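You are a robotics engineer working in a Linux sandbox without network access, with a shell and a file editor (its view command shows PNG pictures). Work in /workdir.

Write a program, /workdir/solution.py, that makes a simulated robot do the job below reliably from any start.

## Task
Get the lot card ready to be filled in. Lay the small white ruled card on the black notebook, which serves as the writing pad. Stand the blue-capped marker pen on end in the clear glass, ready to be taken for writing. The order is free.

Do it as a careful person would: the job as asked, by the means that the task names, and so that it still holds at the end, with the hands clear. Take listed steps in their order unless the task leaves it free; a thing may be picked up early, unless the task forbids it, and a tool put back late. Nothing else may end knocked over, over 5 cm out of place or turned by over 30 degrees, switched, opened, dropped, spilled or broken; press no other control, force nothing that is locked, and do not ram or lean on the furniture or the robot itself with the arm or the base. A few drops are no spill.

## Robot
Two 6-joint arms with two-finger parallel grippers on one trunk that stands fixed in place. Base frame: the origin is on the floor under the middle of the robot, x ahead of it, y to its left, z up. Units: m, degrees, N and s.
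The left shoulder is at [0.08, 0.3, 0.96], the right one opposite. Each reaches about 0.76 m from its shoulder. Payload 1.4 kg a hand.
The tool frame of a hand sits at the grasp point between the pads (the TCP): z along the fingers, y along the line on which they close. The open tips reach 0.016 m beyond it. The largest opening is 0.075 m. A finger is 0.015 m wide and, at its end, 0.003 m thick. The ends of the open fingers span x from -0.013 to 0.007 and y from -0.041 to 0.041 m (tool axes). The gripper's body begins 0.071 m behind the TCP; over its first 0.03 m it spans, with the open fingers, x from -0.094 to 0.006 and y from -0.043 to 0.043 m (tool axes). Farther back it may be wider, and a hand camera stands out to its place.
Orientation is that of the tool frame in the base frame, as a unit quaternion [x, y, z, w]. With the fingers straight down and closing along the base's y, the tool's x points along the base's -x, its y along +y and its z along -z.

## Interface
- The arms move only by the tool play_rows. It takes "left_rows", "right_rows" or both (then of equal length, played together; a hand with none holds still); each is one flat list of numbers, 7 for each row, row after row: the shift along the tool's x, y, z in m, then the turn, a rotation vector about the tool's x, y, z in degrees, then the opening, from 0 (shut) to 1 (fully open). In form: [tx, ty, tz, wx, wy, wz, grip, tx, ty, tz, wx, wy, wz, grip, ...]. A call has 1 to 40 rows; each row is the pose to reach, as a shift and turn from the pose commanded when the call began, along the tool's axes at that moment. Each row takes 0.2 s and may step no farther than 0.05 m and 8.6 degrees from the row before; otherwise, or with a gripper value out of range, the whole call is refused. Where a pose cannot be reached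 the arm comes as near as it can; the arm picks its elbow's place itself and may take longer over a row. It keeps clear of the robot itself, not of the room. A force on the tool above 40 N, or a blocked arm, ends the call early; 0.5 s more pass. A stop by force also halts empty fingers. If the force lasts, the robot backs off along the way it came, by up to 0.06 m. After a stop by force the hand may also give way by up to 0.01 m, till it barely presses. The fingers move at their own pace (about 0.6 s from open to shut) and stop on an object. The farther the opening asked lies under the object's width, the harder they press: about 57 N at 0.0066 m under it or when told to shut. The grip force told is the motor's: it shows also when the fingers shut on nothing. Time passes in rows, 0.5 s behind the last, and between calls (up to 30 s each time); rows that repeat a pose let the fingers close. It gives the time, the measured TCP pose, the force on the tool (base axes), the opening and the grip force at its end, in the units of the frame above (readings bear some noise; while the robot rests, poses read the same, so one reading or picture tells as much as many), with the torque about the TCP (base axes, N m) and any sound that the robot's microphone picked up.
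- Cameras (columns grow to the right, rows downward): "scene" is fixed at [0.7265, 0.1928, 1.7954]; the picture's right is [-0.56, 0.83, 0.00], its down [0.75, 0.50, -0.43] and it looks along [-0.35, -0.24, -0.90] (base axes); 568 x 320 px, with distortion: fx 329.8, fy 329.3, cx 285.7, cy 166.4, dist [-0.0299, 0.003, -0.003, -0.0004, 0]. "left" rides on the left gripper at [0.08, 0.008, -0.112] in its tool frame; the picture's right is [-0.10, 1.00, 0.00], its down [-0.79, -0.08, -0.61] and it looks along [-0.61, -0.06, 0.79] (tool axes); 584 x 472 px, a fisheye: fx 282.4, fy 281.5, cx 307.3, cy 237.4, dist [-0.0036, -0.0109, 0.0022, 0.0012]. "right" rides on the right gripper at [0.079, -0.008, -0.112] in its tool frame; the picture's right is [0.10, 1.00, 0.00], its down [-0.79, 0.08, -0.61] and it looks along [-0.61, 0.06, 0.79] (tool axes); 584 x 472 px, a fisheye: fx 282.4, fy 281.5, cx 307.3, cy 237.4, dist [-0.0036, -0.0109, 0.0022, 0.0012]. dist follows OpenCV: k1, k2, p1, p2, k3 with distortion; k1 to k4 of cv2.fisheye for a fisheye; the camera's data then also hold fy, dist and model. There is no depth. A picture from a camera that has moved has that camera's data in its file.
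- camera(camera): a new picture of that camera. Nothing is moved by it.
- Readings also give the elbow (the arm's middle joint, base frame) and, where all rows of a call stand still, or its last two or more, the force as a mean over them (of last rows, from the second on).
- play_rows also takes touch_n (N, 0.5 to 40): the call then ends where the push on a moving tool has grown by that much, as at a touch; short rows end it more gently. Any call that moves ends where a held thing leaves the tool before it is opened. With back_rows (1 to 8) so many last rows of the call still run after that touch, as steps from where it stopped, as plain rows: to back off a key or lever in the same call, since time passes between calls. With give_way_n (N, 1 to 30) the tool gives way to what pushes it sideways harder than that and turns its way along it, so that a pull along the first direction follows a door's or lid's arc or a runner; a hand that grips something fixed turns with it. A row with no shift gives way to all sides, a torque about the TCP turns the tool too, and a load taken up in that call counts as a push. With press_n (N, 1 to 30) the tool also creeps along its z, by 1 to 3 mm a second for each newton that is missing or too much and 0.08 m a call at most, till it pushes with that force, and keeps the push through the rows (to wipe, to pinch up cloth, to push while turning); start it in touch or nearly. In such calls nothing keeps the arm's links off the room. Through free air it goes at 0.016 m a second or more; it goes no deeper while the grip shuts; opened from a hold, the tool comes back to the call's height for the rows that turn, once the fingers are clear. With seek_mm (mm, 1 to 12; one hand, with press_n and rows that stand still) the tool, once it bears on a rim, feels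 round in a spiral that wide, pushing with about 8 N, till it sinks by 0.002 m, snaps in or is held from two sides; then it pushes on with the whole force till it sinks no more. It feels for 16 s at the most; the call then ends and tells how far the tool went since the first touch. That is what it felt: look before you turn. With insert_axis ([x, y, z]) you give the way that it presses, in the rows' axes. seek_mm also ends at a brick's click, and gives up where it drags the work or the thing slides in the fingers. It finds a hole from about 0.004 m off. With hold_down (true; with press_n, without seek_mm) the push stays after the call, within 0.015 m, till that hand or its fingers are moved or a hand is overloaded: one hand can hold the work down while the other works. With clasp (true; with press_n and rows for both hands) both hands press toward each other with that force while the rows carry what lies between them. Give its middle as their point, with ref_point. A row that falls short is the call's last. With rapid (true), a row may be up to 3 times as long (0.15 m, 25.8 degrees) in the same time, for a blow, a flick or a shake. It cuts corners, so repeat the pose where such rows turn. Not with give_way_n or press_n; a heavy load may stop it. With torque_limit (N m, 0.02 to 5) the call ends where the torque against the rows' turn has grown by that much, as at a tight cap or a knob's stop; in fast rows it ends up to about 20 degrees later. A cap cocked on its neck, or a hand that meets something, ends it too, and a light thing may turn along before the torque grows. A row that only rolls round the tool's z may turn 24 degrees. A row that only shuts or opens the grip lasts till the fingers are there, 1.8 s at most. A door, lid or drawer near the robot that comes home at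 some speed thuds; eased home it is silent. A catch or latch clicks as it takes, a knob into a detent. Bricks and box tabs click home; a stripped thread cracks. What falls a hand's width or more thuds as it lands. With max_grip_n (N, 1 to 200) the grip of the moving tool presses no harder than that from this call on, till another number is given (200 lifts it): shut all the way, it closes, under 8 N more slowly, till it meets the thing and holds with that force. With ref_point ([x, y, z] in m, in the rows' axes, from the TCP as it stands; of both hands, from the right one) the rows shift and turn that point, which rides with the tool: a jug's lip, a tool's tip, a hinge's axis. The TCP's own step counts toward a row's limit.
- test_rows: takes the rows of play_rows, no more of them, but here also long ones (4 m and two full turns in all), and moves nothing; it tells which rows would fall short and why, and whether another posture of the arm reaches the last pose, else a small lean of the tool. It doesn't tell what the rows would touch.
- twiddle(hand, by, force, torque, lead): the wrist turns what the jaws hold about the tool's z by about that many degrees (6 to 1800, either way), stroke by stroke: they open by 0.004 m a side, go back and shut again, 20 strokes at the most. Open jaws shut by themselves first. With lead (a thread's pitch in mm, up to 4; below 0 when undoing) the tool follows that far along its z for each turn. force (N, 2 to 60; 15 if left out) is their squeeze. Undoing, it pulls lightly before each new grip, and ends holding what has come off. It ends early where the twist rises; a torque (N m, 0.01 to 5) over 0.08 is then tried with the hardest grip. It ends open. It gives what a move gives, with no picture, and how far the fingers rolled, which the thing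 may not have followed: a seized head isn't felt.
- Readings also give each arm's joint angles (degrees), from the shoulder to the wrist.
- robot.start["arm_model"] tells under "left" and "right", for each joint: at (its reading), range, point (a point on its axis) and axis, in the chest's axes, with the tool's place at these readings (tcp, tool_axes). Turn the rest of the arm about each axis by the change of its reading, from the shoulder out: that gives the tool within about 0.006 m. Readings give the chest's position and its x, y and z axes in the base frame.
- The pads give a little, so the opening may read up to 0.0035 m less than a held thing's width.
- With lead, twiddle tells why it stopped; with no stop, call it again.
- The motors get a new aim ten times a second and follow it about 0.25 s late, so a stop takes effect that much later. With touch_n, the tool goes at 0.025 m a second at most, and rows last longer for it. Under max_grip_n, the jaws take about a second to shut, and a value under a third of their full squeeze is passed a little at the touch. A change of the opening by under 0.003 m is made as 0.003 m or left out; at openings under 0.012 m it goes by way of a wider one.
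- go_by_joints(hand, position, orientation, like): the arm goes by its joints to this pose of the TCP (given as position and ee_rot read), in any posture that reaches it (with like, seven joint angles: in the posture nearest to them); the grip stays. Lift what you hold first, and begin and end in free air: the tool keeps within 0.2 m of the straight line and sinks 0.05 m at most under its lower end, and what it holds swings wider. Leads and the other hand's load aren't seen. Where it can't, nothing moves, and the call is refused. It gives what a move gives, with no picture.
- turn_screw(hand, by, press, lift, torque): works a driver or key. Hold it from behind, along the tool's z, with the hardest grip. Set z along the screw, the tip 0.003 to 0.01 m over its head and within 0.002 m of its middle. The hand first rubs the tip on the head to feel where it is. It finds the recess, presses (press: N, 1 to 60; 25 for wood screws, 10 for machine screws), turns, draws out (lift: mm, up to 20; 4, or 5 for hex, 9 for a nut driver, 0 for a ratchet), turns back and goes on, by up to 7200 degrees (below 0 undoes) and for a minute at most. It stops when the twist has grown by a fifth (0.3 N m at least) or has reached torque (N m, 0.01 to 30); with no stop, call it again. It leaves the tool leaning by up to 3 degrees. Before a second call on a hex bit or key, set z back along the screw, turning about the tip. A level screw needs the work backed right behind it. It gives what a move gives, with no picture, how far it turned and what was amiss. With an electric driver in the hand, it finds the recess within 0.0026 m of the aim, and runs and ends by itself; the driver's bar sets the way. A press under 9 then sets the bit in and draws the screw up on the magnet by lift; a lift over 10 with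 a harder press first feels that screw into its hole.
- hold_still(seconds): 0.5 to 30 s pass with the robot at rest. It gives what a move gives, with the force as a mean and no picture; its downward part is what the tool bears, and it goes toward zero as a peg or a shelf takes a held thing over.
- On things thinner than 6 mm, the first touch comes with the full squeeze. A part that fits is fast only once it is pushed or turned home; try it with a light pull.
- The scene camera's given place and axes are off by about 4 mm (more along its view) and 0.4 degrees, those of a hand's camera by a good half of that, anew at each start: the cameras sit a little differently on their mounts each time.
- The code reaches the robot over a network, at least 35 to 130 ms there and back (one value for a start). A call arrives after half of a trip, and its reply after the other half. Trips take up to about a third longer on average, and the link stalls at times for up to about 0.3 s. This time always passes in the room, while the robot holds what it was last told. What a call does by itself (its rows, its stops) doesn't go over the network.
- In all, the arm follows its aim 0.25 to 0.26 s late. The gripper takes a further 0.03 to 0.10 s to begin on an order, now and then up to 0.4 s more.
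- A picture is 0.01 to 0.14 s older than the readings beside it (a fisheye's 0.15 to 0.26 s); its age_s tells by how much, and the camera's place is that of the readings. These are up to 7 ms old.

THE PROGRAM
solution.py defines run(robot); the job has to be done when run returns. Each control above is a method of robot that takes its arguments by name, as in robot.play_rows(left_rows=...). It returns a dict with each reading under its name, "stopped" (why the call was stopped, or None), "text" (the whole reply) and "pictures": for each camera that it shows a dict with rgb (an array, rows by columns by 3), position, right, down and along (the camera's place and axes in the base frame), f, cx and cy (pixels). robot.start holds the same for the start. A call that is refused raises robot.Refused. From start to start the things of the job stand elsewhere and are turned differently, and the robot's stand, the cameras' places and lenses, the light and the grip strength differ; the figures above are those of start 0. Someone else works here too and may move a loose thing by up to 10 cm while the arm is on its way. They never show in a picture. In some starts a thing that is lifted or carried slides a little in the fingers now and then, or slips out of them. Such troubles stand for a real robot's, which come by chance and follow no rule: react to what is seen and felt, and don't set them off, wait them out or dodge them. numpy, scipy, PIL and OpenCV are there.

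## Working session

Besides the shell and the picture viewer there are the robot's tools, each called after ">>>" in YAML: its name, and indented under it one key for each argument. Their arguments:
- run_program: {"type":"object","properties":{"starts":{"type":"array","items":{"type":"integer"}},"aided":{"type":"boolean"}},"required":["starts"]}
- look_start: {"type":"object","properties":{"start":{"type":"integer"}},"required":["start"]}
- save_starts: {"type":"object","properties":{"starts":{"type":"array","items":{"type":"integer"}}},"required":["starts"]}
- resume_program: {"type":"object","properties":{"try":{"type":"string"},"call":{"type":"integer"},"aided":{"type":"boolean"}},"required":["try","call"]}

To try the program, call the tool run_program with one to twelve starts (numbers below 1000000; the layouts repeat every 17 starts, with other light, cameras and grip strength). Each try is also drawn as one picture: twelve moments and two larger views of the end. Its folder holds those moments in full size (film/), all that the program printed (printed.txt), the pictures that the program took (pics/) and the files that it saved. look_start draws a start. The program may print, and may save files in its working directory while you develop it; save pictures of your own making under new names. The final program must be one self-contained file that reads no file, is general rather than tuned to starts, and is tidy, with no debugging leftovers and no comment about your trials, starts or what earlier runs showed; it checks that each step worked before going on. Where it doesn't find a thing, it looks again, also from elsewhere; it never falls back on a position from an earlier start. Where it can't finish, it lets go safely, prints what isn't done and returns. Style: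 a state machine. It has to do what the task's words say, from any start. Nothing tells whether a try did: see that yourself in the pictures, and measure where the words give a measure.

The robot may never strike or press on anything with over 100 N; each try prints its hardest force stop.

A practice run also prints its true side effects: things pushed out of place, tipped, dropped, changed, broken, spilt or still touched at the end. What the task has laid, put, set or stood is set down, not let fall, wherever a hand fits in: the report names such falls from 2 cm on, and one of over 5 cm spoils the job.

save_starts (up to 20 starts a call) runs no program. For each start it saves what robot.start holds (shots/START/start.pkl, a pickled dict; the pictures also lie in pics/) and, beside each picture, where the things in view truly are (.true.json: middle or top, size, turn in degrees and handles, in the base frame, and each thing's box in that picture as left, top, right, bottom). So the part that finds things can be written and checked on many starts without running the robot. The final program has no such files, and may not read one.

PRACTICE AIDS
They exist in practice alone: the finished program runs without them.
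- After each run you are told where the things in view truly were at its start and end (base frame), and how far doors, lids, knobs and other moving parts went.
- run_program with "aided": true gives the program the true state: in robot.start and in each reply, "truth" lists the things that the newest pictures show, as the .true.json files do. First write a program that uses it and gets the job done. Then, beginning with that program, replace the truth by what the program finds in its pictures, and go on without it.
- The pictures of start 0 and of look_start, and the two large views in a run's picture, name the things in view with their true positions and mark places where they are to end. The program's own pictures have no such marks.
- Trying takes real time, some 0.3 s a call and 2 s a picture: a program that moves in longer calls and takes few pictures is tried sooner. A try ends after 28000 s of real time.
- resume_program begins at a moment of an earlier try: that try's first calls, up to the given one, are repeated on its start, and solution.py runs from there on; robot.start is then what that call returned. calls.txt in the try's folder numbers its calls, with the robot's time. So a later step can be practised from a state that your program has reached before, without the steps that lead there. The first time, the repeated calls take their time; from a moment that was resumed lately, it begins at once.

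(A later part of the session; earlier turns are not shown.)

>>> run_program:
  starts: [107,108,109,110,111,112,113,114,115,116,117,118]

```text
start 107: the program ran to its end; ended at 174 s after 96 calls; force stops 0; side effects: none; picture: runs/037_start107/film.png
truly, at the start (base frame, m): lot card middle [0.611, -0.053, 0.783], turned 146.0 degrees; notebook middle [0.548, 0.281, 0.788], turned -23.0 degrees; marker pen middle [0.527, -0.145, 0.791], turned -175.0 degrees; tumbler middle [0.631, -0.337, 0.828], turned -127.0 degrees; paper offcut middle [0.752, 0.273, 0.785], turned -90.0 degrees; paper offcut middle [0.763, 0.218, 0.787], turned -89.0 degrees; paper offcut middle [0.773, 0.28, 0.787], turned -90.0 degrees; paper offcut middle [0.77, 0.316, 0.809], turned -99.0 degrees; paper offcut middle [0.766, 0.329, 0.784], turned -90.0 degrees; long paper trimming middle [0.786, 0.26, 0.792], its own corners [[0.718, 0.316, 0.79], [0.75, 0.27, 0.796], [0.86, 0.21, 0.785], [0.729, 0.325, 0.789]], 100% lying open; paper offcut middle [0.784, 0.274, 0.789], turned -89.0 degrees; kitchen scale tare button middle [0.494, 0.685, 0.801], slid to -0.0 (shut 0.0, open 0.002); paper offcut middle [0.801, 0.237, 0.787], turned -90.0 degrees; paper offcut middle [0.796, 0.195, 0.785], turned -86.0 degrees
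truly, at the end (base frame, m): lot card middle [0.545, 0.279, 0.796], turned 158.0 degrees; notebook middle [0.548, 0.281, 0.788], turned -23.0 degrees; marker pen middle [0.611, -0.328, 0.861], turned 134.0 degrees; tumbler middle [0.631, -0.337, 0.828], turned -127.0 degrees; large carrier bag middle [0.575, -0.757, 0.782], its own corners [[0.455, -0.6, 0.782], [0.455, -0.92, 0.782], [0.695, -0.92, 0.782], [0.695, -0.6, 0.784]], 100% lying open
truly, parts that move: kitchen scale tare button slides from 0 (shut) to 2 (open) mm: -0 at the start, -0 to -0 on the way, -0 at the end

start 108: the program ran to its end; ended at 167 s after 91 calls; force stops 0; side effects: none; picture: runs/037_start108/film.png
truly, at the start (base frame, m): lot card middle [0.535, 0.047, 0.783], turned -179.0 degrees; notebook middle [0.566, 0.231, 0.788], turned 28.0 degrees; marker pen middle [0.501, -0.11, 0.791], turned 159.0 degrees; tumbler middle [0.602, -0.264, 0.828], turned 170.0 degrees; paper offcut middle [0.763, 0.318, 0.787], turned -89.0 degrees; paper offcut middle [0.752, 0.373, 0.785], turned -90.0 degrees; paper offcut middle [0.773, 0.38, 0.787], turned -90.0 degrees; long paper trimming middle [0.786, 0.36, 0.792], its own corners [[0.718, 0.416, 0.79], [0.75, 0.37, 0.796], [0.86, 0.31, 0.785], [0.729, 0.425, 0.789]], 100% lying open; paper offcut middle [0.77, 0.416, 0.809], turned -99.0 degrees; paper offcut middle [0.796, 0.295, 0.785], turned -86.0 degrees; paper offcut middle [0.801, 0.337, 0.787], turned -90.0 degrees; paper offcut middle [0.784, 0.374, 0.789], turned -89.0 degrees; paper offcut middle [0.766, 0.429, 0.784], turned -90.0 degrees; large carrier bag middle [0.575, -0.657, 0.782], its own corners [[0.455, -0.5, 0.782], [0.455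, -0.82, 0.782], [0.695, -0.82, 0.782], [0.695, -0.5, 0.784]], 100% lying open
truly, at the end (base frame, m): lot card middle [0.564, 0.231, 0.796], turned -149.0 degrees; notebook middle [0.566, 0.231, 0.788], turned 28.0 degrees; marker pen middle [0.603, -0.264, 0.861], turned 74.0 degrees; tumbler middle [0.602, -0.264, 0.828], turned 170.0 degrees; large carrier bag middle [0.575, -0.657, 0.782], its own corners [[0.455, -0.5, 0.782], [0.455, -0.82, 0.782], [0.695, -0.82, 0.782], [0.695, -0.5, 0.784]], 100% lying open; kitchen scale middle [0.58, 0.84, 0.791], turned -90.0 degrees

start 109: the program ran to its end; ended at 183 s after 99 calls; force stops 0; side effects: none; picture: runs/037_start109/film.png
truly, at the start (base frame, m): lot card middle [0.53, 0.071, 0.783], turned 95.0 degrees; notebook middle [0.531, 0.262, 0.788], turned -60.0 degrees; marker pen middle [0.563, -0.082, 0.791], turned -32.0 degrees; tumbler middle [0.567, -0.326, 0.828], turned -134.0 degrees; paper offcut middle [0.763, 0.318, 0.787], turned -89.0 degrees; paper offcut middle [0.752, 0.373, 0.785], turned -90.0 degrees; paper offcut middle [0.773, 0.38, 0.787], turned -90.0 degrees; long paper trimming middle [0.786, 0.36, 0.792], its own corners [[0.718, 0.416, 0.79], [0.75, 0.37, 0.796], [0.86, 0.31, 0.785], [0.729, 0.425, 0.789]], 100% lying open; paper offcut middle [0.796, 0.295, 0.785], turned -86.0 degrees; paper offcut middle [0.77, 0.416, 0.809], turned -99.0 degrees; paper offcut middle [0.801, 0.337, 0.787], turned -90.0 degrees; paper offcut middle [0.784, 0.374, 0.789], turned -89.0 degrees; paper offcut middle [0.766, 0.429, 0.784], turned -90.0 degrees; large carrier bag middle [0.575, -0.657, 0.782], its own corners [[0.455, -0.5, 0.782], [0.455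, -0.82, 0.782], [0.695, -0.82, 0.782], [0.695, -0.5, 0.784]], 100% lying open
truly, at the end (base frame, m): lot card middle [0.534, 0.262, 0.796], turned 123.0 degrees; notebook middle [0.531, 0.262, 0.788], turned -60.0 degrees; marker pen middle [0.561, -0.325, 0.861], turned -73.0 degrees; tumbler middle [0.567, -0.326, 0.828], turned -134.0 degrees; large carrier bag middle [0.575, -0.657, 0.782], its own corners [[0.455, -0.5, 0.782], [0.455, -0.82, 0.782], [0.695, -0.82, 0.782], [0.695, -0.5, 0.784]], 100% lying open
truly, parts that move: kitchen scale tare button slides from 0 (shut) to 2 (open) mm: -0 at the start, -0 to -0 on the way, -0 at the end

start 110: the program ran to its end; ended at 168 s after 91 calls; force stops 0; side effects: none; picture: runs/037_start110/film.png
truly, at the start (base frame, m): lot card middle [0.614, 0.027, 0.783], turned -72.0 degrees; notebook middle [0.594, 0.245, 0.788], turned 27.0 degrees; marker pen middle [0.594, -0.129, 0.791], turned 50.0 degrees; tumbler middle [0.542, -0.272, 0.828], turned -140.0 degrees; paper offcut middle [0.802, 0.373, 0.785], turned -90.0 degrees; paper offcut middle [0.813, 0.318, 0.787], turned -89.0 degrees; large carrier bag middle [0.625, -0.657, 0.782], its own corners [[0.505, -0.5, 0.782], [0.505, -0.82, 0.782], [0.745, -0.82, 0.782], [0.745, -0.5, 0.784]], 100% lying open; paper offcut middle [0.823, 0.38, 0.787], turned -90.0 degrees
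truly, at the end (base frame, m): lot card middle [0.595, 0.251, 0.796], turned -67.0 degrees; notebook middle [0.594, 0.245, 0.788], turned 27.0 degrees; marker pen middle [0.541, -0.267, 0.861], turned 60.0 degrees; tumbler middle [0.542, -0.272, 0.828], turned -140.0 degrees; large carrier bag middle [0.625, -0.657, 0.782], its own corners [[0.505, -0.5, 0.782], [0.505, -0.82, 0.782], [0.745, -0.82, 0.782], [0.745, -0.5, 0.784]], 100% lying open
truly, parts that move: kitchen scale tare button slides from 0 (shut) to 2 (open) mm: -0 at the start, -0 to -0 on the way, -0 at the end

start 111: the program ran to its end; ended at 167 s after 91 calls; force stops 0; side effects: none; picture: runs/037_start111/film.png
truly, at the start (base frame, m): lot card middle [0.622, 0.055, 0.783], turned 170.0 degrees; notebook middle [0.54, 0.295, 0.788], turned -156.0 degrees; marker pen middle [0.574, -0.126, 0.791], turned 125.0 degrees; tumbler middle [0.49, -0.295, 0.828], turned -132.0 degrees; paper offcut middle [0.763, 0.318, 0.787], turned -89.0 degrees; paper offcut middle [0.752, 0.373, 0.785], turned -90.0 degrees; paper offcut middle [0.773, 0.38, 0.787], turned -90.0 degrees; long paper trimming middle [0.786, 0.36, 0.792], its own corners [[0.718, 0.416, 0.79], [0.75, 0.37, 0.796], [0.86, 0.31, 0.785], [0.729, 0.425, 0.789]], 100% lying open; paper offcut middle [0.77, 0.416, 0.809], turned -99.0 degrees; paper offcut middle [0.796, 0.295, 0.785], turned -86.0 degrees; paper offcut middle [0.801, 0.337, 0.787], turned -90.0 degrees; paper offcut middle [0.784, 0.374, 0.789], turned -89.0 degrees; paper offcut middle [0.766, 0.429, 0.784], turned -90.0 degrees; large carrier bag middle [0.575, -0.657, 0.782], its own corners [[0.455, -0.5, 0.782], [0.455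, -0.82, 0.782], [0.695, -0.82, 0.782], [0.695, -0.5, 0.784]], 100% lying open
truly, at the end (base frame, m): lot card middle [0.538, 0.29, 0.796], turned 146.0 degrees; notebook middle [0.54, 0.295, 0.788], turned -156.0 degrees; marker pen middle [0.485, -0.285, 0.861], turned -52.0 degrees; tumbler middle [0.49, -0.295, 0.828], turned -132.0 degrees; large carrier bag middle [0.575, -0.657, 0.782], its own corners [[0.455, -0.5, 0.782], [0.455, -0.82, 0.782], [0.695, -0.82, 0.782], [0.695, -0.5, 0.784]], 100% lying open
truly, parts that move: kitchen scale tare button slides from 0 (shut) to 2 (open) mm: -0 at the start, -0 to -0 on the way, -0 at the end

start 112: the program ran to its end; ended at 164 s after 90 calls; force stops 0; side effects: none; picture: runs/037_start112/film.png
truly, at the start (base frame, m): lot card middle [0.622, 0.073, 0.783], turned 179.0 degrees; notebook middle [0.52, 0.27, 0.788], turned -1.0 degrees; marker pen middle [0.486, -0.104, 0.791], turned 148.0 degrees; tumbler middle [0.623, -0.33, 0.828], turned -153.0 degrees; paper offcut middle [0.763, 0.318, 0.787], turned -89.0 degrees; paper offcut middle [0.752, 0.373, 0.785], turned -90.0 degrees; paper offcut middle [0.773, 0.38, 0.787], turned -90.0 degrees; long paper trimming middle [0.786, 0.36, 0.792], its own corners [[0.718, 0.416, 0.79], [0.75, 0.37, 0.796], [0.86, 0.31, 0.785], [0.729, 0.425, 0.789]], 100% lying open; paper offcut middle [0.77, 0.416, 0.809], turned -99.0 degrees; paper offcut middle [0.796, 0.295, 0.785], turned -86.0 degrees; paper offcut middle [0.801, 0.337, 0.787], turned -90.0 degrees; paper offcut middle [0.784, 0.374, 0.789], turned -89.0 degrees; paper offcut middle [0.766, 0.429, 0.784], turned -90.0 degrees; large carrier bag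 middle [0.575, -0.657, 0.782], its own corners [[0.455, -0.5, 0.782], [0.455, -0.82, 0.782], [0.695, -0.82, 0.782], [0.695, -0.5, 0.784]], 100% lying open
truly, at the end (base frame, m): lot card middle [0.515, 0.267, 0.796], turned -179.0 degrees; notebook middle [0.52, 0.27, 0.788], turned -1.0 degrees; marker pen middle [0.57, -0.344, 0.861], turned 64.0 degrees; tumbler middle [0.561, -0.354, 0.828], turned -153.0 degrees; kitchen scale tare button middle [0.494, 0.785, 0.801], slid to -0.0 (shut 0.0, open 0.002); large carrier bag middle [0.575, -0.657, 0.782], its own corners [[0.455, -0.5, 0.782], [0.455, -0.82, 0.782], [0.695, -0.82, 0.782], [0.695, -0.5, 0.784]], 100% lying open; kitchen scale middle [0.58, 0.84, 0.791], turned -90.0 degrees
truly, parts that move: kitchen scale tare button slides from 0 (shut) to 2 (open) mm: -0 at the start, -0 to -0 on the way, -0 at the end

start 113: the program ran to its end; ended at 204 s after 111 calls; force stops 0; side effects: none; picture: runs/037_start113/film.png
truly, at the start (base frame, m): lot card middle [0.595, 0.131, 0.783], turned -137.0 degrees; notebook middle [0.534, 0.393, 0.788], turned 104.0 degrees; marker pen middle [0.579, 0.001, 0.791], turned -15.0 degrees; tumbler middle [0.504, -0.316, 0.828], turned 48.0 degrees; paper offcut middle [0.763, 0.318, 0.787], turned -89.0 degrees; paper offcut middle [0.752, 0.373, 0.785], turned -90.0 degrees; paper offcut middle [0.773, 0.38, 0.787], turned -90.0 degrees; long paper trimming middle [0.786, 0.36, 0.792], its own corners [[0.718, 0.416, 0.79], [0.75, 0.37, 0.796], [0.86, 0.31, 0.785], [0.729, 0.425, 0.789]], 100% lying open; paper offcut middle [0.77, 0.416, 0.809], turned -99.0 degrees; paper offcut middle [0.796, 0.295, 0.785],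 turned -86.0 degrees; paper offcut middle [0.801, 0.337, 0.787], turned -90.0 degrees; paper offcut middle [0.784, 0.374, 0.789], turned -89.0 degrees; large carrier bag middle [0.575, -0.657, 0.782], its own corners [[0.455, -0.5, 0.782], [0.455, -0.82, 0.782], [0.695, -0.82, 0.782], [0.695, -0.5, 0.784]], 100% lying open; paper offcut middle [0.766, 0.429, 0.784], turned -90.0 degrees
truly, at the end (base frame, m): lot card middle [0.532, 0.395, 0.796], turned -165.0 degrees; notebook middle [0.534, 0.393, 0.788], turned 104.0 degrees; marker pen middle [0.503, -0.316, 0.861], turned -168.0 degrees; tumbler middle [0.504, -0.316, 0.828], turned 48.0 degrees; large carrier bag middle [0.575, -0.657, 0.782], its own corners [[0.455, -0.5, 0.782], [0.455, -0.82, 0.782], [0.695, -0.82, 0.782], [0.695, -0.5, 0.784]], 100% lying open; kitchen scale middle [0.58, 0.84, 0.791], turned -90.0 degrees
truly, parts that move: kitchen scale tare button slides from 0 (shut) to 2 (open) mm: -0 at the start, -0 to -0 on the way, -0 at the end
TAKE_MARKER: the fingers missed the marker

start 114: the program ran to its end; ended at 176 s after 95 calls; force stops 0; side effects: none; picture: runs/037_start114/film.png
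truly, at the start (base frame, m): lot card middle [0.624, -0.043, 0.783], turned -52.0 degrees; notebook middle [0.634, 0.215, 0.788], turned 104.0 degrees; marker pen middle [0.639, -0.217, 0.791], turned -167.0 degrees; tumbler middle [0.687, -0.338, 0.828], turned -14.0 degrees; paper offcut middle [0.802, 0.323, 0.785], turned -90.0 degrees; paper offcut middle [0.813, 0.268, 0.787], turned -89.0 degrees; paper offcut middle [0.823, 0.33, 0.787], turned -90.0 degrees; paper offcut middle [0.82, 0.366, 0.809], turned -99.0 degrees; paper offcut middle [0.816, 0.379, 0.784], turned -90.0 degrees; long paper trimming middle [0.836, 0.31, 0.792], its own corners [[0.768, 0.366, 0.79], [0.8, 0.32, 0.796], [0.91, 0.26, 0.785], [0.779, 0.375, 0.789]], 100% lying open
truly, at the end (base frame, m): lot card middle [0.624, 0.225, 0.796], turned -19.0 degrees; notebook middle [0.633, 0.215, 0.788], turned 104.0 degrees; marker pen middle [0.682, -0.32, 0.857], turned 142.0 degrees; tumbler middle [0.687, -0.338, 0.828], turned -14.0 degrees; kitchen scale tare button middle [0.544, 0.735, 0.801], slid to -0.0 (shut 0.0, open 0.002); large carrier bag middle [0.625, -0.707, 0.782], its own corners [[0.505, -0.55, 0.782], [0.505, -0.87, 0.782], [0.745, -0.87, 0.782], [0.745, -0.55, 0.784]], 100% lying open; kitchen scale middle [0.63, 0.79, 0.791], turned -90.0 degrees
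truly, parts that move: kitchen scale tare button slides from 0 (shut) to 2 (open) mm: -0 at the start, -0 to -0 on the way, -0 at the end

start 115: the program ran to its end; ended at 212 s after 112 calls; force stops 0; side effects: none; picture: runs/037_start115/film.png
truly, at the start (base frame, m): lot card middle [0.534, 0.05, 0.783], turned -37.0 degrees; notebook middle [0.522, 0.384, 0.788], turned -87.0 degrees; marker pen middle [0.509, -0.053, 0.791], turned -18.0 degrees; tumbler middle [0.586, -0.307, 0.828], turned -11.0 degrees; paper offcut middle [0.763, 0.318, 0.787], turned -89.0 degrees; paper offcut middle [0.752, 0.373, 0.785], turned -90.0 degrees; paper offcut middle [0.773, 0.38, 0.787], turned -90.0 degrees; long paper trimming middle [0.786, 0.36, 0.792], its own corners [[0.718, 0.416, 0.79], [0.75, 0.37, 0.796], [0.86, 0.31, 0.785], [0.729, 0.425, 0.789]], 100% lying open; paper offcut middle [0.77, 0.416, 0.809], turned -99.0 degrees; paper offcut middle [0.796, 0.295, 0.785], turned -86.0 degrees; paper offcut middle [0.801, 0.337, 0.787], turned -90.0 degrees; paper offcut middle [0.784, 0.374, 0.789], turned -89.0 degrees; paper offcut middle [0.766, 0.429, 0.784], turned -90.0 degrees; large carrier bag middle [0.575, -0.657, 0.782], its own corners [[0.455, -0.5, 0.782], [0.455, -0.82, 0.782], [0.695, -0.82, 0.782], [0.695, -0.5, 0.784]], 100% lying open
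truly, at the end (base frame, m): lot card middle [0.522, 0.383, 0.796], turned 3.0 degrees; notebook middle [0.521, 0.383, 0.788], turned -87.0 degrees; marker pen middle [0.55, -0.269, 0.861], turned -87.0 degrees; tumbler middle [0.555, -0.265, 0.828], turned -11.0 degrees; large carrier bag middle [0.575, -0.657, 0.782], its own corners [[0.455, -0.5, 0.782], [0.455, -0.82, 0.782], [0.695, -0.82, 0.782], [0.695, -0.5, 0.784]], 100% lying open
truly, parts that move: kitchen scale tare button slides from 0 (shut) to 2 (open) mm: -0 at the start, -0 to -0 on the way, -0 at the end
STAND_MARKER: the marker has swung down in the fingers

start 116: the program ran to its end; ended at 162 s after 86 calls; force stops 0; side effects: none; picture: runs/037_start116/film.png
truly, at the start (base frame, m): lot card middle [0.595, 0.105, 0.783], turned -132.0 degrees; notebook middle [0.612, 0.33, 0.788], turned 161.0 degrees; marker pen middle [0.542, -0.132, 0.791], turned 93.0 degrees; tumbler middle [0.623, -0.21, 0.828], turned 126.0 degrees; paper offcut middle [0.813, 0.318, 0.787], turned -89.0 degrees; paper offcut middle [0.802, 0.373, 0.785], turned -90.0 degrees; large carrier bag middle [0.625, -0.657, 0.782], its own corners [[0.505, -0.5, 0.782], [0.505, -0.82, 0.782], [0.745, -0.82, 0.782], [0.745, -0.5, 0.784]], 100% lying open; paper offcut middle [0.823, 0.38, 0.787], turned -90.0 degrees
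truly, at the end (base frame, m): lot card middle [0.612, 0.331, 0.796], turned -109.0 degrees; notebook middle [0.612, 0.33, 0.788], turned 161.0 degrees; marker pen middle [0.624, -0.21, 0.861], turned -20.0 degrees; tumbler middle [0.623, -0.21, 0.828], turned 126.0 degrees; large carrier bag middle [0.625, -0.657, 0.782], its own corners [[0.505, -0.5, 0.782], [0.505, -0.82, 0.782], [0.745, -0.82, 0.782], [0.745, -0.5, 0.784]], 100% lying open
truly, parts that move: kitchen scale tare button slides from 0 (shut) to 2 (open) mm: -0 at the start, -0 to -0 on the way, -0 at the end

start 117: the program ran to its end; ended at 169 s after 92 calls; force stops 0; side effects: none; picture: runs/037_start117/film.png
truly, at the start (base frame, m): lot card middle [0.614, 0.179, 0.783], turned 4.0 degrees; notebook middle [0.514, 0.345, 0.788], turned 174.0 degrees; marker pen middle [0.512, -0.122, 0.791], turned 171.0 degrees; tumbler middle [0.596, -0.272, 0.828], turned 10.0 degrees; large carrier bag middle [0.575, -0.607, 0.782], its own corners [[0.455, -0.45, 0.782], [0.455, -0.77, 0.782], [0.695, -0.77, 0.782], [0.695, -0.45, 0.784]], 100% lying open; paper offcut middle [0.763, 0.368, 0.787], turned -89.0 degrees; paper offcut middle [0.752, 0.423, 0.785], turned -90.0 degrees; paper offcut middle [0.796, 0.345, 0.785], turned -86.0 degrees; paper offcut middle [0.773, 0.43, 0.787], turned -90.0 degrees; long paper trimming middle [0.786, 0.41, 0.792], its own corners [[0.718, 0.466, 0.79], [0.75, 0.42, 0.796], [0.86, 0.36, 0.785], [0.729, 0.475, 0.789]], 100% lying open; paper offcut middle [0.801, 0.387, 0.787], turned -90.0 degrees; paper offcut middle [0.784, 0.424, 0.789], turned -89.0 degrees; paper offcut middle [0.77, 0.466, 0.809], turned -99.0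 degrees; paper offcut middle [0.766, 0.479, 0.784], turned -90.0 degrees
truly, at the end (base frame, m): lot card middle [0.513, 0.346, 0.796], turned -5.0 degrees; notebook middle [0.514, 0.345, 0.788], turned 174.0 degrees; marker pen middle [0.506, -0.235, 0.861], turned 44.0 degrees; tumbler middle [0.506, -0.229, 0.828], turned 9.0 degrees; large carrier bag middle [0.575, -0.607, 0.782], its own corners [[0.455, -0.45, 0.782], [0.455, -0.77, 0.782], [0.695, -0.77, 0.782], [0.695, -0.45, 0.784]], 100% lying open

start 118: the program ran to its end; ended at 152 s after 84 calls; force stops 0; side effects: none; picture: runs/037_start118/film.png
truly, at the start (base frame, m): lot card middle [0.488, 0.077, 0.783], turned 82.0 degrees; notebook middle [0.57, 0.288, 0.788], turned -176.0 degrees; marker pen middle [0.519, -0.077, 0.791], turned -62.0 degrees; tumbler middle [0.597, -0.375, 0.828], turned 10.0 degrees; paper offcut middle [0.752, 0.323, 0.785], turned -90.0 degrees; paper offcut middle [0.763, 0.268, 0.787], turned -89.0 degrees; paper offcut middle [0.773, 0.33, 0.787], turned -90.0 degrees; paper offcut middle [0.77, 0.366, 0.809], turned -99.0 degrees; long paper trimming middle [0.786, 0.31, 0.792], its own corners [[0.718, 0.366, 0.79], [0.75, 0.32, 0.796], [0.86, 0.26, 0.785], [0.729, 0.375, 0.789]], 100% lying open; paper offcut middle [0.766, 0.379, 0.784], turned -90.0 degrees; paper offcut middle [0.784, 0.324, 0.789], turned -89.0 degrees; paper offcut middle [0.801, 0.287, 0.787], turned -90.0 degrees; paper offcut middle [0.796, 0.245, 0.785], turned -86.0 degrees
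truly, at the end (base frame, m): lot card middle [0.575, 0.288, 0.796], turned 100.0 degrees; notebook middle [0.57, 0.288, 0.788], turned -176.0 degrees; marker pen middle [0.595, -0.382, 0.861], turned -55.0 degrees; tumbler middle [0.597, -0.375, 0.828], turned 10.0 degrees; large carrier bag middle [0.575, -0.707, 0.782], its own corners [[0.455, -0.55, 0.782], [0.455, -0.87, 0.782], [0.695, -0.87, 0.782], [0.695, -0.55, 0.784]], 100% lying open; kitchen scale middle [0.58, 0.79, 0.791], turned -90.0 degrees
truly, parts that move: kitchen scale tare button slides from 0 (shut) to 2 (open) mm: -0 at the start, -0 to -0 on the way, -0 at the end
```

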